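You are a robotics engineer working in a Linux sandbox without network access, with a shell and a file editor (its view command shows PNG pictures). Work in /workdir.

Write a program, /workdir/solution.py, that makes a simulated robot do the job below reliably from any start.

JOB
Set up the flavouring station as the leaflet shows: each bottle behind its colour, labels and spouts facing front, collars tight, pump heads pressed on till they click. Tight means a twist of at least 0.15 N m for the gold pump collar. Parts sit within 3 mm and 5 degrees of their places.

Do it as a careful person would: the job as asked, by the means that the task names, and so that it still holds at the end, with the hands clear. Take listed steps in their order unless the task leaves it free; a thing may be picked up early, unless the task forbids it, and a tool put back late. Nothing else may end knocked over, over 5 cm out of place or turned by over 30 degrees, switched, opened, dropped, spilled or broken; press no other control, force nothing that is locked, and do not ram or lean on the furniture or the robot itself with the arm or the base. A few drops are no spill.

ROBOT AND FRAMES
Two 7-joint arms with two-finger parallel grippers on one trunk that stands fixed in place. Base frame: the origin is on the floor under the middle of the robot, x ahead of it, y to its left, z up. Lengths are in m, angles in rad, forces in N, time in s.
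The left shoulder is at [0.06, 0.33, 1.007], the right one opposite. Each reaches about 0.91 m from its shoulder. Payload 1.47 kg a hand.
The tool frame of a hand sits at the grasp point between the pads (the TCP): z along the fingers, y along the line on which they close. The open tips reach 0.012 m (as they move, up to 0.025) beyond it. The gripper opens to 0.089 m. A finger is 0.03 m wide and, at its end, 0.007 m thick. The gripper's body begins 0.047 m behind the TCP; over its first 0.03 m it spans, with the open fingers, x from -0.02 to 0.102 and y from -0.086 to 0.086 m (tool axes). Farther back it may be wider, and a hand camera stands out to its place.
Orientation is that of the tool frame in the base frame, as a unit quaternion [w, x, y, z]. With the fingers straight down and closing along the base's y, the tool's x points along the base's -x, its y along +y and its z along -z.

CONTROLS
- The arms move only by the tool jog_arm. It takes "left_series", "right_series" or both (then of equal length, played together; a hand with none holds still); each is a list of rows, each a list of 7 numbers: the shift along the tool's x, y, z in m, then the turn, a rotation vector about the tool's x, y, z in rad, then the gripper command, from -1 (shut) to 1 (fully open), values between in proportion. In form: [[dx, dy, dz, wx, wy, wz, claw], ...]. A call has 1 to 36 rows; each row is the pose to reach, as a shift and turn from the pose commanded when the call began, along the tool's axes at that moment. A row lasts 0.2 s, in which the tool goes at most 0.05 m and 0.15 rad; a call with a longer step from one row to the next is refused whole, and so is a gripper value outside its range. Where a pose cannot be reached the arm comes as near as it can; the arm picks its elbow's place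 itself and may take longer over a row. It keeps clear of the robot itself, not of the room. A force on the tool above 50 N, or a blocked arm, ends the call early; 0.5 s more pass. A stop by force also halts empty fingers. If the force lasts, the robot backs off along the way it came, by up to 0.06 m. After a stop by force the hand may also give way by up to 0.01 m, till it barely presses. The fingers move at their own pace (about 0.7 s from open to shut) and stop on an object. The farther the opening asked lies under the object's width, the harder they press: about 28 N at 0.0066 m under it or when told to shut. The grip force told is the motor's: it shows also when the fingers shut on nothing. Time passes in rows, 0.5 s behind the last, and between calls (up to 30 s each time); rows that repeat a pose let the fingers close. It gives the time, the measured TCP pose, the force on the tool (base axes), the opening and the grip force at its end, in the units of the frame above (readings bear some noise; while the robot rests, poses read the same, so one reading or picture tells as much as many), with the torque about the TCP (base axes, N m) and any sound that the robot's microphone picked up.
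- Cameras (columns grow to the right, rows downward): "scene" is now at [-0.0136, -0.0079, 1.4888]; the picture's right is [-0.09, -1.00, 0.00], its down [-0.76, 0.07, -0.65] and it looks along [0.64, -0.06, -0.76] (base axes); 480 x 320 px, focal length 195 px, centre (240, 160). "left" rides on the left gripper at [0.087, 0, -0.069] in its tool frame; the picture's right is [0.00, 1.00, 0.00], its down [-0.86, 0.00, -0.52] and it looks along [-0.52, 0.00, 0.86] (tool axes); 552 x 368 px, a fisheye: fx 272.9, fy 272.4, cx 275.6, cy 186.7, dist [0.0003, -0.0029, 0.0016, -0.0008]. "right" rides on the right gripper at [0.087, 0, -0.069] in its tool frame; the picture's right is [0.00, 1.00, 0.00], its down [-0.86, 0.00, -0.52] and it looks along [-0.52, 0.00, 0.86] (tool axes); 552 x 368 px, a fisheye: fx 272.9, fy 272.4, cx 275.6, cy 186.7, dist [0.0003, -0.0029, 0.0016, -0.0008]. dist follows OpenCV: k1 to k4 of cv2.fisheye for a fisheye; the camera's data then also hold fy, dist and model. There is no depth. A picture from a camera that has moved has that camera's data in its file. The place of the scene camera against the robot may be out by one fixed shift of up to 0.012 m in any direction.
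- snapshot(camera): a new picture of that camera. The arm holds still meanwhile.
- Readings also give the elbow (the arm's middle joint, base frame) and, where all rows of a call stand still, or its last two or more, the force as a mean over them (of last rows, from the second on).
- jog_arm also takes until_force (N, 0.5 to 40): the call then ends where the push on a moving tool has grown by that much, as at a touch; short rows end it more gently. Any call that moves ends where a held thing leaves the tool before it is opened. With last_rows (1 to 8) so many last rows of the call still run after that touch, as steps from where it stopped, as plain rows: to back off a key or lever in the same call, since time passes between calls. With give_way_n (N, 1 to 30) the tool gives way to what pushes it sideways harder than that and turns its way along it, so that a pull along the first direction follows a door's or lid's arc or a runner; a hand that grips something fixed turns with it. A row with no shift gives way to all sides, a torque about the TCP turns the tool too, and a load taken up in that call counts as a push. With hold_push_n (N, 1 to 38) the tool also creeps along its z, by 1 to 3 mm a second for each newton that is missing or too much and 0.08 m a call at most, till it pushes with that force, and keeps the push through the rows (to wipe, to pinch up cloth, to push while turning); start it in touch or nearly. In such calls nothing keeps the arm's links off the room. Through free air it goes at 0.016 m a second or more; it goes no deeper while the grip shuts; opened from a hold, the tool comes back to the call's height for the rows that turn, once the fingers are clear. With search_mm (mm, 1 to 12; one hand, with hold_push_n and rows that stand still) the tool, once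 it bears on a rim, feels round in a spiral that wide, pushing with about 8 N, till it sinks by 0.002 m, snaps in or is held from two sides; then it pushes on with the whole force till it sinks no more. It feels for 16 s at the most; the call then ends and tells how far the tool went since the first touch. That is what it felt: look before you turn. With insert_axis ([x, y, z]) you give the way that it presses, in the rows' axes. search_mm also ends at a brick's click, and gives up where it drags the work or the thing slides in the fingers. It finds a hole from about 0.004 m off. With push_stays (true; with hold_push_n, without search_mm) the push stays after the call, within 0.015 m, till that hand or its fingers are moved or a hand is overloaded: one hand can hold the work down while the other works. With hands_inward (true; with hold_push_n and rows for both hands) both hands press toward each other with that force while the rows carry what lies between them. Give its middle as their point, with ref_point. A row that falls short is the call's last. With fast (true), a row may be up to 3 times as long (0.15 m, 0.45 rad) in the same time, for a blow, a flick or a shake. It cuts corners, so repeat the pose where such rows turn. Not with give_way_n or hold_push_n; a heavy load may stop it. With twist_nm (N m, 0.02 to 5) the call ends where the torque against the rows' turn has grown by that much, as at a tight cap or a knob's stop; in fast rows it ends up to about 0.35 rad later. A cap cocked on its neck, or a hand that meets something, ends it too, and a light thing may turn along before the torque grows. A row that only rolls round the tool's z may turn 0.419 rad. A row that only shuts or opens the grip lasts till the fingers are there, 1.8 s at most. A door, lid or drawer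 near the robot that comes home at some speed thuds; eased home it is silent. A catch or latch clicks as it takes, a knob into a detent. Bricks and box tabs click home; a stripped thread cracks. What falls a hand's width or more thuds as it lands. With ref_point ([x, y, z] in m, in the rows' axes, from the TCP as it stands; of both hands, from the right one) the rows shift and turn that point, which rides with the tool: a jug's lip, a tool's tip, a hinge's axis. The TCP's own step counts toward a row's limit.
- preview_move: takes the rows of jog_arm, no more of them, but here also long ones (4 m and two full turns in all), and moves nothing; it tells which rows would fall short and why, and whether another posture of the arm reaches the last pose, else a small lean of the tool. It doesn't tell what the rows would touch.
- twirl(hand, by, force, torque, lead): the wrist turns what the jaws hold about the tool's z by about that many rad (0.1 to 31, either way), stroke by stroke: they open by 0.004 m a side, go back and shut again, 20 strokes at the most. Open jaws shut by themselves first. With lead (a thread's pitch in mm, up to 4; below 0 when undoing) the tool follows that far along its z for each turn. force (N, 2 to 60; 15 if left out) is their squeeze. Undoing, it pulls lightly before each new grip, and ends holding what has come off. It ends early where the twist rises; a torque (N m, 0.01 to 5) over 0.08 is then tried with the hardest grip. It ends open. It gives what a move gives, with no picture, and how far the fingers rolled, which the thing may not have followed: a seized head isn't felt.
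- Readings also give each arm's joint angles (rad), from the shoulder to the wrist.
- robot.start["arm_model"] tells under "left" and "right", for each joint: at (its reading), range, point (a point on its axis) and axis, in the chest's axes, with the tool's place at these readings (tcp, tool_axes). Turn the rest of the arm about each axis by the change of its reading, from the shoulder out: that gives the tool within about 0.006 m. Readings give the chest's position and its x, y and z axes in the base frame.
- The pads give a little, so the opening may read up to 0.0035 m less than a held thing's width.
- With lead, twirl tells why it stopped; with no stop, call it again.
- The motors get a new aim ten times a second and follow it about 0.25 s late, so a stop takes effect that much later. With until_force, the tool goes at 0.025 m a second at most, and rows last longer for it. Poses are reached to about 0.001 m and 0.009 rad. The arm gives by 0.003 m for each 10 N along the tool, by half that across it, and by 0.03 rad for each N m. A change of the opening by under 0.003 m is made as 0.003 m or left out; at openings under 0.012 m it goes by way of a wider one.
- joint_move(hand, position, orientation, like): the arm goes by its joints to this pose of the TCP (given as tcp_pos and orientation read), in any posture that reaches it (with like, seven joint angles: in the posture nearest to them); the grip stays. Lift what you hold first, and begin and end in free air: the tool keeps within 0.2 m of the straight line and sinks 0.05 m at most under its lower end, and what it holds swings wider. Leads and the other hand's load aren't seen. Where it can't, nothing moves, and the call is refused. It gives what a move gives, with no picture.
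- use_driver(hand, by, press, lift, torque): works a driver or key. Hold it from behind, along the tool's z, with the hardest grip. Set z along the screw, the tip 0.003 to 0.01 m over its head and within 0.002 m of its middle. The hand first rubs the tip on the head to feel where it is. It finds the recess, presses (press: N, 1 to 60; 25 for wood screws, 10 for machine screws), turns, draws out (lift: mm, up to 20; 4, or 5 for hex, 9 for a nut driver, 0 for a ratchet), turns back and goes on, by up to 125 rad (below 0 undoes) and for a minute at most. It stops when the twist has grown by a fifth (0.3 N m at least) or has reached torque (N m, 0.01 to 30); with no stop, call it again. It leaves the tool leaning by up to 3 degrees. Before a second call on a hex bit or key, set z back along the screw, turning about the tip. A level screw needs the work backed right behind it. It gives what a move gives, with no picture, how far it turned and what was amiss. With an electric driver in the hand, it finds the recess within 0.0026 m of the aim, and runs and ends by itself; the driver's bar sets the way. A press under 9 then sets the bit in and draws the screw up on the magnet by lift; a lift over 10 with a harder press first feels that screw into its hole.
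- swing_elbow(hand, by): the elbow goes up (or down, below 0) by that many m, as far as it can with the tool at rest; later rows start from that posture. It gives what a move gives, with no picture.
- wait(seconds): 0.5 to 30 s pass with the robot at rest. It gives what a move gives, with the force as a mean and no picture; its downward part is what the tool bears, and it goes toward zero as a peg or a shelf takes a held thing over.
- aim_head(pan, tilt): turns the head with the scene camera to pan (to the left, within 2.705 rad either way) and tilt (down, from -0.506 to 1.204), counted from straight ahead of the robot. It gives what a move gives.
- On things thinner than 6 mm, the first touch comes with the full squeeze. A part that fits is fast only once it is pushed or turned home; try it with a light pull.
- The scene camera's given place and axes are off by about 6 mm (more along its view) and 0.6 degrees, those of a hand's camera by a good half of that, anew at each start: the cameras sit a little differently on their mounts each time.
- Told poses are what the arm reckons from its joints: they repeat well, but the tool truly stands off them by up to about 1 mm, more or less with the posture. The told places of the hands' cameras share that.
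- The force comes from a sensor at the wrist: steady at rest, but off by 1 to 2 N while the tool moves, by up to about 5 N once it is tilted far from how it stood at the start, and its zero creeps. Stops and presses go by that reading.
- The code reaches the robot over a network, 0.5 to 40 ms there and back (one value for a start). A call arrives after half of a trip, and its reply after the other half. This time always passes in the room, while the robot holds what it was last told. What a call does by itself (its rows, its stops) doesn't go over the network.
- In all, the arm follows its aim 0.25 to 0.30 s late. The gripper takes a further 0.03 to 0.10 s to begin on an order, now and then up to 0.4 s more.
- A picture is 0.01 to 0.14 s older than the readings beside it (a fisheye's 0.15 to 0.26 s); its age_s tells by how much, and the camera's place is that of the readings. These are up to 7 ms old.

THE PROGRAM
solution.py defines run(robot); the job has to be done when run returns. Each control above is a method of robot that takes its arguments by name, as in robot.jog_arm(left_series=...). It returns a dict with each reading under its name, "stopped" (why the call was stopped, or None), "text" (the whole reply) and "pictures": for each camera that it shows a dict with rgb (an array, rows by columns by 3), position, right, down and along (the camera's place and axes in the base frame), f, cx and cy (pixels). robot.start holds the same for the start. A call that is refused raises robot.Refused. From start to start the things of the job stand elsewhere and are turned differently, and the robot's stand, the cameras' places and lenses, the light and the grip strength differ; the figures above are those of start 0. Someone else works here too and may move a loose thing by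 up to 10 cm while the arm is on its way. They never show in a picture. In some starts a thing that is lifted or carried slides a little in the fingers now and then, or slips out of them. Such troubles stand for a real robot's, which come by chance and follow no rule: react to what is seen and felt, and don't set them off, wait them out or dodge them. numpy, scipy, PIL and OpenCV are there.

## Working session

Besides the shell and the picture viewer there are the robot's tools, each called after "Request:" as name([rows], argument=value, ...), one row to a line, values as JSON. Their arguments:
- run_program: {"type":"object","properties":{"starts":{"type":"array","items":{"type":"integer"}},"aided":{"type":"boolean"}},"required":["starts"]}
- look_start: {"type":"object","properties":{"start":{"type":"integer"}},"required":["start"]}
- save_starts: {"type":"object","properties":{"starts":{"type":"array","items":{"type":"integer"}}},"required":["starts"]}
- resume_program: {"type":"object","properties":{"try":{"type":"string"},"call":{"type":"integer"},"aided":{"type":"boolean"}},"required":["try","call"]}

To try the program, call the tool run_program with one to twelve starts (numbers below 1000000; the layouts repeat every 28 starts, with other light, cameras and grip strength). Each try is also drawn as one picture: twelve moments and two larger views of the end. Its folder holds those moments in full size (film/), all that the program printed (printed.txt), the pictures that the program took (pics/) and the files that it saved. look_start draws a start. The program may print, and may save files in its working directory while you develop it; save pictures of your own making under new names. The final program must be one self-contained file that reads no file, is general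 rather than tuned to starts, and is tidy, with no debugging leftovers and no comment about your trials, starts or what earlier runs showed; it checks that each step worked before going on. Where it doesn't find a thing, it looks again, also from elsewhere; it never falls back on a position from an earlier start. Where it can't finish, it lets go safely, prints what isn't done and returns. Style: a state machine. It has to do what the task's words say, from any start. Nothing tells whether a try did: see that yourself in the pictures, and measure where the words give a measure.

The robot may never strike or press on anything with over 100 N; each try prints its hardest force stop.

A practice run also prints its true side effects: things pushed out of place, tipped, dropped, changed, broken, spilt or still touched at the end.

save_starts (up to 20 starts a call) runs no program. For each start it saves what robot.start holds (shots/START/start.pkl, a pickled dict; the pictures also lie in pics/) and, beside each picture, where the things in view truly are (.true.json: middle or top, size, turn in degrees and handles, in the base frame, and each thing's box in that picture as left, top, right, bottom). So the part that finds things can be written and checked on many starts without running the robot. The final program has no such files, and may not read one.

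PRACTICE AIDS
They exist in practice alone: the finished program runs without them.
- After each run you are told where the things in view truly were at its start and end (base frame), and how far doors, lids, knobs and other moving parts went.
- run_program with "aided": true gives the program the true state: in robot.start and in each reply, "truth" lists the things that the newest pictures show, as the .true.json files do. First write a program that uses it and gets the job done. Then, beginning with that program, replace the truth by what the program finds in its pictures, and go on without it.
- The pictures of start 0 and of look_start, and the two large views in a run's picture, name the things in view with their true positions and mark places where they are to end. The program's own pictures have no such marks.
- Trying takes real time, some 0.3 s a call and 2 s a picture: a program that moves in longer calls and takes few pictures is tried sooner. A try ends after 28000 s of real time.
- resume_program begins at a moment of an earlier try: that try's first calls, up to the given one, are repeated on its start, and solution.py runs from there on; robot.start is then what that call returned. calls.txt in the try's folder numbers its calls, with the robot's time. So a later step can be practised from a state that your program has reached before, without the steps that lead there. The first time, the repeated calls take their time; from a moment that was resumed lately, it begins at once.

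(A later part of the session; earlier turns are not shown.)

```bash
cd /workdir; cat src/p1_geometry.py src/p2_shapes.py
```

```text
"""Sets up the flavouring station: pan, grate, bottles, pumps, collars and heads, in the leaflet's order."""
from copy import copy
from dataclasses import dataclass
from functools import lru_cache

import cv2
import numpy as np
from scipy.spatial import ConvexHull
from scipy.spatial.transform import Rotation

MM = 0.001
DEG = np.pi / 180
UP = np.array([0.0, 0.0, 1.0])


# ---------------------------------------------------------------- poses (4 x 4 matrices)

def pose(position=(0, 0, 0), axes=None):
    result = np.eye(4)
    result[:3, 3] = position
    if axes is not None:
        result[:3, :3] = axes
    return result


def turn(x=0.0, y=0.0, z=0.0):
    return Rotation.from_rotvec([x, y, z]).as_matrix()


def screw(six):
    """The pose made of a shift and a rotation vector."""
    return pose(six[:3], turn(*six[3:]))


def unscrew(frame):
    return np.r_[frame[:3, 3], Rotation.from_matrix(frame[:3, :3]).as_rotvec()]


def inverse(frame):
    return pose(-frame[:3, :3].T @ frame[:3, 3], frame[:3, :3].T)


def carry(frame, points):
    return np.asarray(points) @ frame[:3, :3].T + frame[:3, 3]


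def shifted(frame, by):
    return pose(frame[:3, 3] + by, frame[:3, :3])


def distance(a, b):
    return np.linalg.norm(a[:3, 3] - b[:3, 3])


def heading(frame):
    return np.arctan2(frame[1, 0] - frame[0, 1], frame[0, 0] + frame[1, 1])


def lean(frame):
    return np.arccos(np.clip(frame[2, 2], -1, 1))


def unit(vectors):
    return vectors / (np.linalg.norm(vectors, axis=-1, keepdims=True) + 1e-12)


# ---------------------------------------------------------------- shapes (given in mm)

class Solid:
    """A convex piece of a thing. Its look names the colour that tells it from its surroundings."""

    def __init__(self, corners, look=None):
        corners = np.array(corners, float) * MM
        hull = ConvexHull(corners)
        self.look = look
        self.planes = np.unique(hull.equations.round(7), axis=0)
        self.centre = (corners.min(0) + corners.max(0)) / 2
        self.radius = np.linalg.norm(corners - self.centre, axis=1).max()
        rows = []
        for face, others in enumerate(hull.neighbors):
            for corner, other in enumerate(others):
                normals = hull.equations[[face, other], :3]
                if face < other and normals[0] @ normals[1] < 0.9999:
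                    a, b = corners[np.delete(hull.simplices[face], corner)]
                    count = max(1, round(np.linalg.norm(b - a) / (2.5 * MM)))
                    rows += [(a + (b - a) * (k + 0.5) / count, unit(b - a), *normals) for k in range(count)]
        self.marks = np.array(rows).transpose(1, 0, 2)
        self.points = self.marks[0]

    def entry(self, eye, rays):
        """How far each ray runs before it enters the solid."""
        depth = np.full(len(rays), np.inf)
        offset = self.centre - eye
        near = offset @ offset - (rays @ offset) ** 2 < self.radius ** 2
        slope = rays[near] @ self.planes[:, :3].T
        reach = -(self.planes[:, :3] @ eye + self.planes[:, 3]) / np.where(slope == 0, 1e-12, slope)
        enter = np.where(slope < 0, reach, -np.inf).max(1)
        leave = np.where(slope >= 0, reach, np.inf).min(1)
        depth[near] = np.where((enter < leave) & (enter > 0), enter, np.inf)
        return depth

    def gap(self, points):
        """A lower bound of the distance of the nearest point."""
        return (points @ self.planes[:, :3].T + self.planes[:, 3]).max(1).min()


def box(xs, ys, zs, look=None):
    return Solid([(x, y, z) for x in xs for y in ys for z in zs], look)


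def lathe(rings, look=None, sides=32):
    """A round solid from (diameter, height) pairs."""
    angles = np.arange(sides) * 2 * np.pi / sides
    return Solid([(d / 2 * np.cos(a), d / 2 * np.sin(a), z) for d, z in rings for a in angles], look)


def rod(diameter, low, high, look=None):
    return lathe([(diameter, low), (diameter, high)], look)


def slab(length, width, radius, zs, look=None):
    """A block with rounded upright edges."""
    angles = np.linspace(0, np.pi / 2, 4)
    return Solid([(sx * (length / 2 - radius + radius * np.cos(a)), sy * (width / 2 - radius + radius * np.sin(a)), z)
                  for a in angles for sx in (-1, 1) for sy in (-1, 1) for z in zs], look)


# Every thing has its origin under its middle, z up and, once it is in its place, x pointing away from the robot.
POCKETS = {"orange": 99, "green": 33, "red": -33, "blue": -99}

STAND = [box((-72, 72), (-138, 138), (0, 19), "wood"), box((2.3, 71.7), (-138, 138), (19, 46), "wood")]
STAND += [box((2.1, 10.9), (y - 17, y + 17), (31, 46.2), colour) for colour, y in POCKETS.items()]


def grate_shape(slots):
    return [box((-22.2, 22.2), (-121.5, 121.5), (4, 10.5), "shiny"), rod(13, 10.5, 25, "shiny")] + [
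        box((-19.3, 19.3), (8 * k + 1.8, 8 * k + 6.2), (9, 10.55), slots) for k in range(-15, 15)]


def bottle_shape(colour):
    return [slab(48.2, 48.2, 7.7, (45, 88.8), colour), box((-24.3, 0), (-15.2, 15.2), (53.3, 79.9), "white"),
            slab(47, 47, 7.7, (0, 45)), slab(48.2, 48.2, 7.7, (88.8, 99)), rod(27, 99, 124)]


def collar_shape(look):
    return [lathe([(35.5, 0), (35.5, 19), (31, 21)], look), rod(16.2, 20, 21.1)]


PAN_SHAPE = [box((-25.9, 25.9), (-124.9, 124.9), (0, 16), "black")]
PUMP_SHAPE = [rod(26.7, 113.2, 115.8, "white"), rod(15.7, 115.8, 130, "black"), rod(12.8, 130, 140.6, "black"),
              rod(6.6, 140.6, 150, "black"), rod(17, 72, 113), box((-2.5, 2.5), (-2.5, 2.5), (0, 72))]
HEAD_SHAPE = [rod(23.4, 0, 20, "black"), rod(25.5, 20, 22, "black"), box((-56, -46), (-3.3, 3.3), (6, 18)),
              Solid([(x, 3.3 * np.cos(a), z + 3.3 * np.sin(a)) for x, z in ((-48, 15.4), (0, 17.4))
                     for a in np.arange(12) * np.pi / 6], "black")]


@dataclass(eq=False)
class Kind:
    """What is known of a kind of part. Lengths are in mm, angles in degrees."""
    name: str
    solids: list
    width: float              # between the pads
    opening: float            # of the fingers as they come and go
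    pinch: tuple              # where the pads' lowest corner goes
    yaws: tuple               # of the hand against the part; none for a round part
    seat: tuple               # x and z of its place on the stand
    mouth: float              # how far above its place it can first catch on something
    standoff: tuple           # how far back and up from the grasp the hand looks at it
    zone: tuple               # where, from the stand, it is looked for first
    rests: float = 4          # height of its foot over the table as it waits
    tilt: float = 35          # of the hand, where there is a choice
    afar: list = None         # its shape for the first search
    held: list = None         # its shape as the hand that holds it sees it


PAN = Kind("drip pan", PAN_SHAPE, 3, 18, (-24.5, 0, 8), (-90, 90), (-32, 12), 7, (60, 130), (-110, -300),
           tilt=20, held=PAN_SHAPE)
GRATE = Kind("grate", grate_shape("black"), 14, 34, (0, 0, 14), tuple(range(-45, 46, 5)), (-32, 16), 12, (30, 75),
             (-200, -270), rests=11, tilt=30, afar=[box((-22, 22), (-121, 121), (4, 10.5), "ribbed")],
             held=grate_shape(None))
BOTTLES = {colour: Kind(f"{colour} bottle", bottle_shape(colour), 27, 47, (0, 0, 108), tuple(range(-45, 46, 5)),
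                        (38, 12), 34, (120, 35), (-60, 300)) for colour in POCKETS}
PUMP = Kind("pump", PUMP_SHAPE, 16, 40, (0, 0, 118.5), (), (38, 24), 112, (35, 45), (-30, -300))
COLLAR = Kind("collar", collar_shape("gold"), 35, 48, (0, 0, 8.5), (), (38, 131), 43, (35, 45), (-140, 300),
              held=collar_shape("shiny"))
HEAD = Kind("head", HEAD_SHAPE, 24, 38, (0, 0, 4), tuple(range(-15, 16, 5)), (38, 171), 3, (50, 50), (-170, 300),
            held=HEAD_SHAPE)

THREAD_PITCH = 3 * MM
THREAD_LENGTH = 9 * MM
HEAD_TRAVEL = 8 * MM


def finger_tip(opening):
    """How far the finger tips stand out beyond the TCP."""
    return np.sqrt(0.055 ** 2 - (opening / 2 - 0.0089) ** 2) - 0.03004


@lru_cache(None)
def finger_shape(opening):
    """The fingers and their links in the tool frame."""
    inner, tip = opening / 2 / MM, finger_tip(opening) / MM
    solids = []
    for side in (-1, 1):
        def piece(half, outline, look=None):
            return Solid([(x, side * (inner + y), tip + z) for x in (-half, half) for y, z in outline], look)
        solids += [piece(13.8, [(-0.2, -3.2), (1.8, -3.2), (1.8, -38.8), (-0.2, -38.8)], "black"),
                   piece(14.5, [(1.8, -2.1), (7.9, -2.1), (9.4, -40.8), (1.8, -40.8)], "black"),
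                   piece(19, [(3, -41), (16, -40), (19, -48), (33, -57), (35, -66), (3, -66)])]
    return solids


HAND_BODY = [box((-20, 102), (-45, 45), (-80, -47)), box((-38, 38), (-55, 55), (-170, -75))]
```

```bash
cd /workdir; cat src/p3_vision.py
```

```text
# ---------------------------------------------------------------- seeing

def ribs(grey):
    """High where fine stripes cover an area, low at single edges."""
    ripple = cv2.GaussianBlur(np.abs(grey - cv2.GaussianBlur(grey, (0, 0), 2)), (0, 0), 1.5)
    return cv2.medianBlur((150 * np.tanh(ripple / 10)).astype(np.uint8), 25).astype(np.float32)


LOOKS = {
    "black": lambda r, g, b: -(r + g + b) / 3,
    "white": lambda r, g, b: (r + g + b) / 3,
    "wood": lambda r, g, b: r - b,
    "gold": lambda r, g, b: np.minimum(r, 1.4 * g) - b,
    "orange": lambda r, g, b: 3 * np.minimum(r - g, g - b),
    "green": lambda r, g, b: g - np.maximum(r, b) + (g - r) / 2,
    "red": lambda r, g, b: r - g - np.abs(g - b),
    "blue": lambda r, g, b: b - np.maximum(r, g) + (b - r) / 2,
    "ribbed": lambda r, g, b: ribs(g),
    "shiny": lambda r, g, b: 0 * r,
    None: lambda r, g, b: 0 * r,
}
LOOK = {look: index for index, look in enumerate(LOOKS)}


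def camera_pose(picture):
    axes = np.array([picture[key] for key in ("right", "down", "along")]).T
    return pose(picture["position"], Rotation.from_matrix(axes).as_matrix())


class View:
    """One picture of a hand camera, with a map for each look that is high where that look is."""

    def __init__(self, picture, told_mount, mount, opening):
        self.tool = camera_pose(picture) @ inverse(told_mount)
        self.camera = self.tool @ mount
        self.opening = opening
        self.focal = np.array([picture["f"], picture["fy"]])
        self.centre = np.array([picture["cx"], picture["cy"]]) - 0.5
        self.bend = np.r_[picture["dist"][::-1], 1]
        self.rgb = picture["rgb"]
        self.size = np.array(self.rgb.shape[1::-1])
        rgb = cv2.GaussianBlur(self.rgb.astype(np.float32), (0, 0), 0.6)
        few = rgb[::4, ::4].reshape(-1, 3)
        grey = few[(few.min(1) > 0.7 * few.max(1)) & (few.min(1) > 50) & (few.max(1) < 250)]
        if len(grey) > 100:
            rgb /= np.median(grey / grey.mean(1, keepdims=True), axis=0)
        self.maps = np.array([look(*cv2.split(rgb)) for look in LOOKS.values()])
        self.free = self.free_area(finger_shape(opening), inverse(mount))

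    def free_area(self, solids, frame):
        """The pixels inside the lens's circle that the hand does not cover."""
        covered = np.ones(self.rgb.shape[:2], np.uint8)
        cv2.circle(covered, tuple(map(int, self.centre)), int(0.98 * self.focal[0]), 0, -1)
        covered[:2] = covered[int(0.89 * self.size[1]):] = covered[:, :2] = covered[:, -2:] = 1
        for solid in solids:
            cv2.fillConvexPoly(covered, cv2.convexHull(self.pixels(carry(frame, solid.points)).round().astype(np.int32)), 1)
        return cv2.dilate(covered, np.ones((5, 5))) == 0

    def with_fingers(self):
        other = copy(self)
        other.free = self.free_area([], None)
        return other

    def pixels(self, points):
        """Where points of the camera's frame lie in the picture."""
        across = np.hypot(points[..., 0], points[..., 1]) + 1e-9
        angle = np.arctan2(across, points[..., 2])
        return self.centre + self.focal * points[..., :2] * (angle * np.polyval(self.bend, angle ** 2) / across)[..., None]

    def rays(self, pixels):
        flat = (pixels - self.centre) / self.focal
        bent = np.linalg.norm(flat, axis=-1, keepdims=True) + 1e-9
        angle = bent / np.polyval(self.bend, bent ** 2)
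        return np.concatenate([flat / bent * np.sin(angle), np.cos(angle)], axis=-1)

    def shows(self, pixels):
        nearest = np.clip(pixels + 0.5, 0, self.size - 1).astype(int)
        return self.free[nearest[..., 1], nearest[..., 0]]

    def sample(self, looks, pixels):
        pixels = np.clip(pixels, 0, self.size - 1.001)
        corner = pixels.astype(int)
        (u, v), (a, b) = np.moveaxis(corner, -1, 0), np.moveaxis(pixels - corner, -1, 0)
        return ((1 - b) * ((1 - a) * self.maps[looks, v, u] + a * self.maps[looks, v, u + 1])
                + b * ((1 - a) * self.maps[looks, v + 1, u] + a * self.maps[looks, v + 1, u + 1]))

    def light(self, pixels):
        return self.sample(LOOK["white"], pixels) + 20


def cast(scene, rays):
    """Depth and look of what each ray meets first. The scene lists (solids, pose in the camera's frame)."""
    depths, looks = np.full(len(rays), np.inf), np.full(len(rays), LOOK[None])
    for solids, frame in scene:
        eye, local = inverse(frame)[:3, 3], rays @ frame[:3, :3]
        for solid in solids:
            depth = solid.entry(eye, local)
            looks[depth < depths] = LOOK[solid.look]
            depths = np.minimum(depth, depths)
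    return depths, looks


def thinned(keep, most):
    chosen = np.flatnonzero(keep)
    return chosen[np.linspace(0, len(chosen) - 1, min(len(chosen), most)).astype(int)]


class Outline:
    """Marks along those edges of a thing at which the picture should change from one look to another."""

    def __init__(self, view, solids, frame, others=(), most=400):
        eye = inverse(frame)[:3, 3]
        points, tangents, normals_a, normals_b = np.concatenate([solid.marks for solid in solids], axis=1)
        front_a, front_b = (((eye - points) * normals).sum(1) > 0 for normals in (normals_a, normals_b))
        keep = (front_a != front_b) | (front_a & ((normals_a * normals_b).sum(1) < 0.8))
        keep = thinned(keep & view.shows(view.pixels(carry(frame, points))), 3 * most)
        points, tangents = points[keep], tangents[keep]
        pixels, normals, length = self.lines(view, frame, points, tangents)
        probes = view.rays(np.vstack([pixels + k * normals for k in (0, -0.4, 0.4, -2, 2)]))
        depths, looks = (values.reshape(5, -1) for values in cast([(solids, frame), *others], probes))
        ranges = np.linalg.norm(carry(frame, points), axis=1)
        keep = (depths[0] > ranges - 0.7 * MM) & (length > 0.3 * view.focal[0] * MM / ranges)
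        keep = thinned(keep & (looks[1] != looks[2]) & (looks[1:3] == looks[3:]).all(0), most)
        self.points, self.tangents, self.pixels, self.normals = points[keep], tangents[keep], pixels[keep], normals[keep]
        self.inner, self.outer = looks[1:3, keep]
        self.either_way = np.minimum(self.inner, self.outer) == LOOK["shiny"]
        self.inner[self.either_way] = LOOK["white"]
        crowding = np.exp(6 * ((self.normals @ self.normals.T) ** 2 - 1)).sum(1) ** -0.6
        self.weights = crowding / (crowding.sum() + 1e-9) * min(1, len(keep) / 15)

    @staticmethod
    def lines(view, frame, points, tangents):
        pixels = view.pixels(carry(frame, points))
        along = view.pixels(carry(frame, points + MM * tangents)) - pixels
        return pixels, unit(along) @ [[0, 1], [-1, 0]], np.linalg.norm(along, axis=1)

    def signal(self, view, pixels):
        """What should fall across each mark, from its inner side to its outer."""
        return view.sample(self.inner, pixels) - view.sample(self.outer, pixels)

    def measure(self, view, reach):
        """Looks for each mark's edge within reach pixels; gives its offset along the normal and its clearness."""
        steps = np.arange(-reach - 1, reach + 1.01, 0.5)
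        lines = self.pixels + steps[:, None, None] * self.normals
        aside = self.normals @ [[0, 1], [-1, 0]]
        profile = sum(self.signal(view, lines + k * aside) for k in (-1, 0, 1)) / 3
        fall = profile[:-2] - profile[2:]
        fall = np.where(self.either_way, np.abs(fall), fall)
        peak = (fall[1:-1] >= fall[:-2]) & (fall[1:-1] > fall[2:])
        best = (np.where(peak, fall[1:-1], 0) * np.exp(-0.5 * (steps[2:-2, None] / reach) ** 2)).argmax(0)
        marks = np.arange(len(best))
        before, at, after = (fall[best + k, marks] for k in range(3))
        offsets = steps[best + 2] + 0.25 * (after - before) / np.maximum(2 * at - before - after, 1e-6)
        clearness = np.clip(at / view.light(self.pixels) / 0.06 - 0.2, 0, 1) * peak[best, marks]
        return np.where(clearness > 0, offsets, 0), clearness

    def agreement(self, view, frame, shifts, width):
        """How well the picture bears the outline out (at most 1) for each shift of the frame."""
        _, normals, _ = self.lines(view, frame, self.points, self.tangents)
        pixels = view.pixels(carry(frame, self.points) + shifts[:, None])
        fall = self.signal(view, pixels - width * normals) - self.signal(view, pixels + width * normals)
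        fall = np.where(self.either_way, np.abs(fall), fall)
        shown = view.shows(pixels) * self.weights
        return (np.tanh(fall / view.light(pixels) / 0.2) * shown).sum(1) / np.maximum(shown.sum(1), 0.8)


def refine(sights, spread, reaches=(5, 3, 2, 2)):
    """Fits parameters so that modelled edges fall on the pictures' edges.

    Each sight is (view, solids, place, others): place(x) is the thing's pose in the camera's frame and others
    the scene round it. Spread is how far each parameter is expected to lie from zero.
    Gives the parameters and, for each sight, the share of marks that found their edge."""
    spread = np.array(spread, float)
    x = np.zeros(len(spread))
    for reach in reaches:
        outlines = [Outline(view, solids, place(x * spread), others) for view, solids, place, others in sights]
        found = [outline.measure(sight[0], reach) for outline, sight in zip(outlines, sights)]
        clear = np.concatenate([clearness for _, clearness in found])
        trust = np.concatenate([np.full(len(c), min(1, 40 / max(len(c), 1)) / 0.3 ** 2) for _, c in found])

        def misses(x):
            return np.concatenate([((view.pixels(carry(place(x * spread), o.points)) - o.pixels) * o.normals).sum(1) - f[0]
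                                   for (view, _, place, _), o, f in zip(sights, outlines, found)])
        start, miss = x, misses(x)
        slopes = np.array([(misses(x + 0.01 * step) - miss) / 0.01 for step in np.eye(len(x))]).T
        for scale in (reach, reach / 2, reach / 3, reach / 4, reach / 4):
            weights = trust * clear / (1 + ((miss + slopes @ (x - start)) / scale) ** 2) ** 2
            normal = slopes.T @ (weights[:, None] * slopes) + np.eye(len(x))
            x = np.linalg.solve(normal, slopes.T @ (weights * (slopes @ start - miss)))
    hits = np.split(clear * (np.abs(misses(x)) < 1), np.cumsum([len(o.points) for o in outlines])[:-1])
    return x * spread, [h @ o.weights for h, o in zip(hits, outlines)]


def sweep(view, solids, frame, radius, step, turns=(0,), others=()):
    """Tries a thing at level shifts and turns round a pose; gives the agreement and the pose of the best."""
    to_camera = inverse(view.camera)
    outline = Outline(view, solids, to_camera @ frame, [(s, to_camera @ f) for s, f in others], most=90)
    if len(outline.points) < 10:
        return 0.0, frame
    grid = np.arange(-radius, radius + step / 2, step)
    shifts = np.array([(x, y, 0) for x in grid for y in grid])
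    width = max(1.2, 0.7 * step * view.focal[0] / np.linalg.norm(frame[:3, 3] - view.camera[:3, 3]))
    frames = [pose(frame[:3, 3], turn(z=angle) @ frame[:3, :3]) for angle in turns]
    scores = np.array([outline.agreement(view, to_camera @ f, shifts @ to_camera[:3, :3].T, width) for f in frames])
    which, where = np.unravel_index(scores.argmax(), scores.shape)
    return scores[which, where], shifted(frames[which], shifts[where])


def fit(view, solids, frame, spread, others=(), reaches=(4, 3, 2, 2), middle=(0, 0, 0)):
    """Settles a thing on the picture's edges; gives the share of its edges found, and its pose.
    Spread is how far it may shift along and turn about its own axes (mm, degrees), at its middle."""
    def moved(x):
        return frame @ pose(middle) @ screw(x) @ pose(np.negative(middle))
    to_camera = inverse(view.camera)
    sights = [(view, solids, lambda x: to_camera @ moved(x), [(s, to_camera @ f) for s, f in others])]
    x, shares = refine(sights, np.multiply(spread, [MM] * 3 + [DEG] * 3), reaches)
    return shares[0], moved(x)


def search(view, solids, centre, radius, yaws, most):
    """The likeliest poses of an upright thing whose foot is level with the centre and within the radius of it."""
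    points = np.vstack([solid.points for solid in solids if solid.look])
    arm = np.linalg.norm(points[:, :2], axis=1).max()
    step, cell = (6 * MM, 48 * MM) if arm > 0.1 else (3 * MM, 30 * MM)
    turns = np.arange(-15 * DEG, 15.1 * DEG, min(1.3 * step / arm, 10 * DEG)) if yaws else [0]
    grid = np.arange(-radius, radius + cell, 2 * cell)
    spots = [centre + (x, y, 0) for x in grid for y in grid if np.hypot(x, y) < radius + cell]
    found = sorted((sweep(view, solids, pose(spot, turn(z=yaw * DEG)), cell, step, turns)
                    for spot in spots for yaw in yaws or [0]), key=lambda item: -item[0])
    poses = []
    for score, frame in found:
        if score > 0.4 and all(distance(frame, other) > 15 * MM for other in poses):
            poses.append(frame)
    return poses[:most]


def fit_fingers(views, mount):
    """The shift of a camera on its mount at which the pictures show the open fingers."""
    fingers, across = finger_shape(views[0].opening), np.arange(-9, 9.1, 1.5)
    shifts = MM * np.array([(x, y, z) for x in across for y in across for z in 2 * across])
    scores = sum(Outline(view, fingers, inverse(mount)).agreement(view, inverse(mount), shifts, 2.5) for view in views)
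    return pose(-shifts[scores.argmax()])
```

```bash
cd /workdir; ls runs/011_start0; cat runs/011_start0/log.txt | cut -c1-230
```

```text
calls.txt
film
film.png
log.txt
pics
pics.pkl
printed.txt
solution.py
FIND_STAND ('drip pan', None)
  #1 1.4 jog_ l n=4  [ 420.9  191.7 1100. ] F [-0.1  0.   0.1] Tz 0.00 op 88.8 J [ 0.7 -0.3 -0.3  2.  -0.1  1.5 -2.7]  
  #2 4.8 join l n=0  [ 400.2  480.3 1079.8] F [-0.2  0.1 -0.2] Tz -0.01 op 88.8 J [-0.1 -0.7 -0.3  2.5 -0.   1.  -0.4]  
  #3 6.0 jog_ r n=3  [ 357.  -160.5 1114.1] F [ 0.2 -0.1  0.1] Tz 0.00 op 88.8 J [ 1.1 -0.5 -0.4  2.  -0.2  1.6 -2.4]  
  #4 9.0 join r n=0  [ 400.1 -480.5 1079.7] F [ 0.1  0.6 -0.3] Tz -0.04 op 88.8 J [-0.1 -0.7 -0.3  2.5 -0.   1.  -0.4]  
  #5 13.0 jog_ l n=17  [ 582.5   35.3 1008.3] F [-0.1  0.1 -0.3] Tz -0.02 op 88.8 J [-0.2  0.1  0.6  2.2 -0.8  0.2  0.8]  
  #6 pic 0
CALIBRATE ('drip pan', None)
  #7 17.9 jog_ l n=7  [ 524.3 -102.7  940.1] F [-0.2 -0.1  0.2] Tz -0.01 op 88.8 J [ 0.4  0.4  0.6  1.9 -1.4  1.   1.9]  
  #8 pic 1
  #9 20.2 jog_ l n=8  [562.2 -65.8 955.2] F [ 0.1  0.1 -0.1] Tz -0.01 op 88.8 J [-0.   0.3  0.7  2.  -1.1  0.4  1.1]  
  #10 pic 2
  #11 22.2 jog_ l n=7  [575.4 -25.3 948.4] F [0.1 0.1 0. ] Tz -0.02 op 88.8 J [-0.6  0.6  1.2  2.1 -0.9  0.2  0.2]  
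  #12 pic 3
  #13 28.1 jog_ l n=23  [ 400.2  480.1 1079.9] F [ 0.2  0.  -0.1] Tz -0.01 op 88.8 J [-2.4  1.2  2.4  2.4 -0.8  1.3  0.3]  
  #14 32.6 join l n=0  [ 400.3  479.9 1080.3] F [-0.1  0.  -0.1] Tz 0.00 op 88.8 J [-0.1 -0.7 -0.3  2.4 -0.   1.  -0.4]  
  #15 36.2 jog_ r n=15  [524.6 -85.4 940. ] F [-0.2  0.1 -0.8] Tz -0.03 op 88.8 J [-0.9 -0.6  1.5  2.5 -0.1  0.   1. ]  
  #16 pic 4
  #17 38.5 jog_ r n=8  [ 562.3 -123.   954.5] F [-0.6  0.1 -0.3] Tz -0.04 op 88.8 J [-0.1 -0.   0.6  2.4  0.4  0.  -0.4]  
  #18 pic 5
  #19 40.5 jog_ r n=7  [ 574.9 -163.2  948.2] F [-0.5 -0.3  0. ] Tz -0.02 op 88.8 J [-0.1  0.   0.3  2.3  1.2  0.5 -1.7]  
  #20 pic 6
  #21 45.3 jog_ r n=14  [ 518.8 -393.7  965.8] F [-0.4  0.5 -0.5] Tz -0.06 op 88.8 J [-0.3 -0.3  0.3  2.6  1.2  0.  -1.1]  
  #22 pic 7
  #23 49.2 jog_ r n=12  [ 399.4 -480.  1079.7] F [ 0.1  0.2 -0.5] Tz -0.03 op 88.8 J [-0.8 -0.7  0.2  2.4  0.4  1.1 -0.8]  
  #24 53.0 jog_ l n=16  [489.8 217.  966.2] F [ 0.2 -0.2 -0.2] Tz 0.00 op 88.8 J [-0.1 -0.4  0.4  2.8  0.1 -0.1  0.2]  
  #25 pic 8
  stand [-0.2 -0.1 -0.1] dyaw -0.0 tilt 0.0/0 [ 1.8  1.8 -3.9 -0.  -0.   0.1] [-1.4  2.5 -4.4  0.2 -0.4 -0.2]
  cpu calibrate 14.5
CHOOSE ('drip pan', None)
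  #26 68.2 jog_ l n=16  [ 399.4  480.4 1080.2] F [ 0.2 -0.1 -0.1] Tz 0.01 op 88.8 J [-0.1 -0.7 -0.3  2.5 -0.   1.  -0.4]  
  #27 70.8 jog_ r n=10  [ 477.7 -395.   977.8] F [-0.2  0.3 -0.7] Tz -0.04 op 88.8 J [-0.6 -0.6  0.5  2.7  0.7  0.4 -0.6]  
  #28 pic 9
LOCATE ('drip pan', None)
  #29 78.5 jog_ r n=21  [ 530.8 -453.4  919.7] F [-0.4  0.1  0.2] Tz -0.02 op 88.8 J [-0.5  0.2  0.1  1.9  0.3  1.2 -2.1]  
  #30 pic 10
  share 0.99
  part drip pan [-0.5  0.6  0.1] dyaw -0.0 tilt 0.0/0 right tilt 20 yaw 90
GRASP ('drip pan', None)
  #31 80.9 jog_ r n=8  [ 529.9 -393.4  804.2] F [-0.5 -0.1  0. ] Tz -0.02 op 17.7 J [-0.4  0.3  0.2  2.1  0.4  0.8 -2.1]  
  #32 82.3 jog_ r n=4 {'until_force': 6} [ 529.9 -393.6  790.4] F [-0.2 -0.2  0.2] Tz -0.01 op 17.7 J [-0.4  0.4  0.2  2.1  0.4  0.8 -2.1]  
  #33 83.5 jog_ r n=2  [ 529.8 -393.5  790.2] F [-0.4 -0.1  0.3] Tz -0.02 op 2.8 J [-0.4  0.4  0.2  2.1  0.4  0.8 -2.1]  
  #34 84.9 jog_ r n=4  [ 529.4 -394.   810. ] F [-0.3  0.2 -0.7] Tz -0.02 op 2.8 J [-0.4  0.3  0.2  2.1  0.4  0.8 -2.1]  
BRING ('drip pan', None)
  #35 88.7 jog_ r n=16  [507.7 -89.2 829.8] F [-0.3 -0.2 -0.8] Tz -0.01 op 2.8 J [-0.   0.3  0.4  2.2  0.4  0.6 -1.5]  
  #36 pic 11
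  share 0.92
  stand [ 0.4 -0.8  0.9] dyaw -0.1 tilt 0.0/0
  hold [-0.2  0.9  0.7] dyaw -0.1 tilt 0.1/0
  hold before [-0.2  0.9  0.7] dyaw -0.1 tilt 0.1/0
  share 0.95
  hold [-0.2 -0.1  1.2] dyaw 0.0 tilt 0.1/0
INSERT ('drip pan', None)
  #37 91.3 jog_ r n=9  [584.  -89.2 809.3] F [-0.4 -0.1 -0.7] Tz -0.02 op 2.8 J [ 0.   0.5  0.4  1.9  0.3  0.6 -1.5]  
  #38 93.9 jog_ r n=10 {'until_force': 4} [584.1 -88.8 798.2] F [-0.6 -0.3  0.9] Tz 0.00 op 2.8 J [ 0.   0.5  0.4  1.9  0.3  0.6 -1.5] stopped in row 10 (right hand): the force on the tool changed by as much as was asked; the comm
  height -0.2
RELEASE ('drip pan', None)
  #39 95.1 jog_ r n=2  [584.1 -88.8 798.3] F [-0.2 -0.2  0.3] Tz 0.00 op 17.9 J [ 0.   0.5  0.4  1.9  0.3  0.6 -1.5]  
  #40 98.1 jog_ r n=12  [ 583.7 -149.2  927.9] F [-0.5 -0.5  0. ] Tz -0.02 op 17.9 J [-0.1  0.3  0.4  1.9  0.3  0.9 -1.5]  
  #41 pic 12
  placed drip pan [-0.6 -0.8  0.8] dyaw -0.1 tilt 0.0/0
CHOOSE ('grate', None)
  #42 103.0 jog_ r n=21  [ 387.8 -366.7  978.5] F [-0.3  0.3 -0.8] Tz -0.05 op 88.8 J [-0.4 -1.   0.4  3.   0.6  0.6 -0.5]  
  #43 pic 13
  cpu choose 6.2
LOCATE ('grate', None)
  #44 112.4 jog_ r n=9  [ 447.7 -400.3  874.1] F [-0.3  0.3 -0.3] Tz -0.03 op 33.6 J [-0.3 -0.3  0.2  2.8  0.9  0.1 -0.9]  
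  #45 pic 14
  share 0.90
  share 0.83
  share 0.86
  share 0.90
  share 0.85
  share 0.83
  part grate [-0.9 -0.4  0.4] dyaw 0.0 tilt 0.1/0 right tilt 30 yaw 0
GRASP ('grate', None)
  #46 114.9 jog_ r n=6  [ 475.9 -399.6  818.8] F [-0.4  0.1 -0.4] Tz -0.01 op 33.6 J [-0.   0.   0.   2.6  1.8 -0.  -1.8]  
  #47 115.9 jog_ r n=2  [ 476.5 -400.7  818.8] F [ 0.   0.  -0.5] Tz -0.01 op 33.6 J [-0.   0.   0.   2.6  1.8 -0.  -1.7]  
  #48 116.8 jog_ r n=2  [ 476.6 -400.5  818.9] F [-0.3  0.1 -0.4] Tz -0.02 op 33.6 J [-0.   0.1  0.   2.6  1.8 -0.  -1.8]  
  #49 118.5 jog_ r n=5 {'until_force': 6} [ 476.8 -400.5  801.7] F [-0.3 -0.2 -0.3] Tz 0.00 op 33.6 J [ 0.   0.1 -0.   2.5  2.1  0.  -2.1]  
  #50 119.6 jog_ r n=2  [ 476.8 -400.3  803.1] F [ 0.   0.4 -0.1] Tz -0.06 op 13.6 J [ 0.   0.1 -0.   2.5  2.1  0.  -2.1]  
  #51 121.0 jog_ r n=4  [ 476.2 -400.2  822.9] F [-0.1  0.  -1.2] Tz -0.02 op 13.6 J [-0.   0.   0.   2.6  1.7 -0.  -1.7]  
BRING ('grate', None)
  #52 124.9 jog_ r n=16  [533.8 -95.9 847.6] F [-0.1  0.4 -1.4] Tz -0.05 op 13.6 J [-1.6 -0.4  2.1  2.4  0.2  0.1  0.5]  
  #53 pic 15
  share 0.95
  stand [-0.4 -0.4 -0. ] dyaw 0.0 tilt 0.0/0
  hold [-0.8 -0.1  0.1] dyaw -0.1 tilt 0.1/0
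  hold before [-0.8 -0.1  0.1] dyaw -0.1 tilt 0.1/0
  share 0.72
  hold [-1.3 -0.4  1.6] dyaw -0.0 tilt 0.3/0
INSERT ('grate', None)
  #54 127.5 jog_ r n=9  [607.9 -95.4 824.4] F [-0.6  0.5 -1.3] Tz -0.05 op 13.6 J [-2.  -0.5  2.4  2.1  0.3  0.1  0.3]  
  #55 128.5 jog_ r n=2  [609.5 -94.4 825.1] F [-0.4  0.1 -1.4] Tz -0.03 op 13.6 J [-2.  -0.6  2.4  2.1  0.3  0.1  0.3]  
  #56 129.5 jog_ r n=2  [608.7 -95.1 824.5] F [-0.4  0.  -1.2] Tz -0.02 op 13.6 J [-2.  -0.6  2.4  2.1  0.3  0.1  0.3]  
  #57 133.1 jog_ r n=14 {'until_force': 4} [609.1 -95.4 807.7] F [-0.3  0.2 -0.4] Tz -0.03 op 13.6 J [-2.  -0.6  2.5  2.1  0.4  0.1  0.3] stopped in row 14 (right hand): the force on the tool changed by as much as was asked; the c
  height -0.9
RELEASE ('grate', None)
  #58 134.2 jog_ r n=2  [609.1 -95.4 807.7] F [-0.2  0.  -0.3] Tz -0.01 op 34.0 J [-2.  -0.6  2.5  2.1  0.4  0.1  0.3]  
  #59 136.7 jog_ r n=9  [578.4 -95.2 882.4] F [-0.2  0.1 -0.4] Tz -0.02 op 34.0 J [-1.7 -0.4  2.1  2.2  0.2  0.2  0.4]  
  #60 pic 16
  placed grate [-1.4  0.6  2.4] dyaw 0.0 tilt 0.0/0
CHOOSE ('orange bottle', 'orange')
LOCATE ('orange bottle', 'orange')
  #61 141.9 jog_ r n=22  [ 400.8 -480.5 1080.3] F [-0.3  0.6 -0.2] Tz -0.05 op 88.8 J [-0.6 -0.7  0.   2.4  0.3  1.  -0.7]  
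  #62 145.1 jog_ l n=13  [497.9 354.7 925.4] F [ 0.2 -0.3  0.2] Tz 0.02 op 47.1 J [ 0.4 -0.3 -0.5  2.7  0.3  0.2 -0.7]  
  #63 pic 17
  share 0.98
  part orange bottle [-0.9  0.2 -0.1] dyaw 0.0 tilt 0.0/0 left tilt 35 yaw -15
GRASP ('orange bottle', 'orange')
  #64 147.5 jog_ l n=8  [613.9 324.8 912.2] F [ 0.  -0.1  0.4] Tz 0.00 op 47.1 J [ 0.7  0.1 -0.6  2.3  0.9  0.2 -1. ]  
  #65 148.5 jog_ l n=2  [614.2 323.9 913.1] F [ 0.6 -0.4  0.5] Tz 0.01 op 47.1 J [ 0.7  0.1 -0.6  2.3  0.9  0.2 -1.1]  
  #66 149.4 jog_ l n=2  [614.5 325.  913.1] F [0.3 0.1 0.3] Tz -0.01 op 47.1 J [ 0.7  0.1 -0.6  2.3  0.9  0.2 -1.1]  
  #67 151.2 jog_ l n=6 {'until_force': 6} [614.3 325.2 890.9] F [ 0.2 -0.2  0.4] Tz 0.01 op 47.1 J [ 0.6  0.2 -0.6  2.3  1.1  0.2 -1.2]  
  #68 152.6 jog_ l n=2  [614.3 325.1 891. ] F [ 0.3 -0.4  0.4] Tz 0.01 op 26.9 J [ 0.6  0.2 -0.6  2.3  1.1  0.2 -1.2]  
  #69 154.0 jog_ l n=4  [613.7 325.3 910.5] F [ 0.   0.  -1.5] Tz 0.00 op 26.9 J [ 0.7  0.1 -0.6  2.3  1.   0.2 -1.1]  
BRING ('orange bottle', 'orange')
  #70 160.8 jog_ l n=31  [616.9   4.4 948.1] F [ 0.4 -0.1 -1.4] Tz -0.01 op 26.9 J [ 0.5  0.3 -0.   2.  -0.5  0.3  0.7]  
  #71 pic 18
  share 0.81
  stand [0.3 0.1 0.6] dyaw -0.0 tilt 0.0/0
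  hold [-0.6  0.9  0.2] dyaw 0.1 tilt 0.3/0
INSERT ('orange bottle', 'orange')
  #72 163.2 jog_ l n=8  [677.1   5.3 938.4] F [-0.1 -0.1 -1.5] Tz 0.00 op 26.9 J [ 0.5  0.5  0.   1.7 -0.4  0.4  0.6]  
  #73 164.2 jog_ l n=2  [677.7   4.4 938.1] F [ 0.  -0.2 -1.2] Tz 0.00 op 26.9 J [ 0.5  0.5  0.   1.7 -0.4  0.4  0.6]  
  #74 165.2 jog_ l n=2  [676.8   4.5 937.4] F [ 0.4  0.  -1.4] Tz -0.01 op 26.9 J [ 0.5  0.5  0.   1.7 -0.4  0.4  0.6]  
  #75 167.9 jog_ l n=11 {'until_force': 4} [677.2   4.4 907.1] F [ 0.1 -0.1 -1.4] Tz 0.00 op 26.9 J [ 0.5  0.5  0.   1.8 -0.4  0.3  0.6]  
  #76 170.4 jog_ l n=8 {'until_force': 4} [677.4   4.5 899.3] F [ 0.3 -0.1  0.4] Tz 0.01 op 26.9 J [ 0.5  0.5 -0.   1.8 -0.5  0.3  0.6] stopped in row 8 (left hand): the force on the tool changed by as much as was asked; the comma
  height -0.3
RELEASE ('orange bottle', 'orange')
  #77 171.8 jog_ l n=2  [677.5   4.5 899.3] F [ 0.4 -0.2  0.5] Tz 0.00 op 47.1 J [ 0.5  0.5 -0.   1.8 -0.5  0.3  0.6]  
  #78 174.8 jog_ l n=12  [561.1  35.7 948.9] F [0.  0.1 0.6] Tz -0.01 op 47.1 J [ 0.5  0.1 -0.   2.2 -0.6  0.3  0.8]  
  #79 pic 19
  placed orange bottle [0.2 0.1 0.5] dyaw -0.0 tilt 0.0/0
CHOOSE ('green bottle', 'green')
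LOCATE ('green bottle', 'green')
  #80 179.9 jog_ l n=21  [ 401.1  481.4 1078.4] F [0.2 0.1 0.5] Tz -0.01 op 88.3 J [ 0.2 -0.8 -0.6  2.4 -0.3  1.  -0.1]  
  #81 186.1 jog_ r n=28  [512.9 179.1 925.1] F [-0.4  0.6 -0.1] Tz -0.06 op 46.7 J [-1.5 -0.6  2.3  1.8  0.6  0.3 -0.1]  
  #82 pic 20
  share 1.00
  part green bottle [-1.2 -0.5 -0.2] dyaw -0.0 tilt 0.1/0 right tilt 35 yaw 35
GRASP ('green bottle', 'green')
  #83 188.4 jog_ r n=8  [610.1 247.1 912.9] F [-0.6  0.  -0.2] Tz -0.04 op 47.1 J [-1.9 -1.   2.4  1.1  0.7  0.6 -0.1]  
!! grasp: the right hand did not arrive (out of reach)
```

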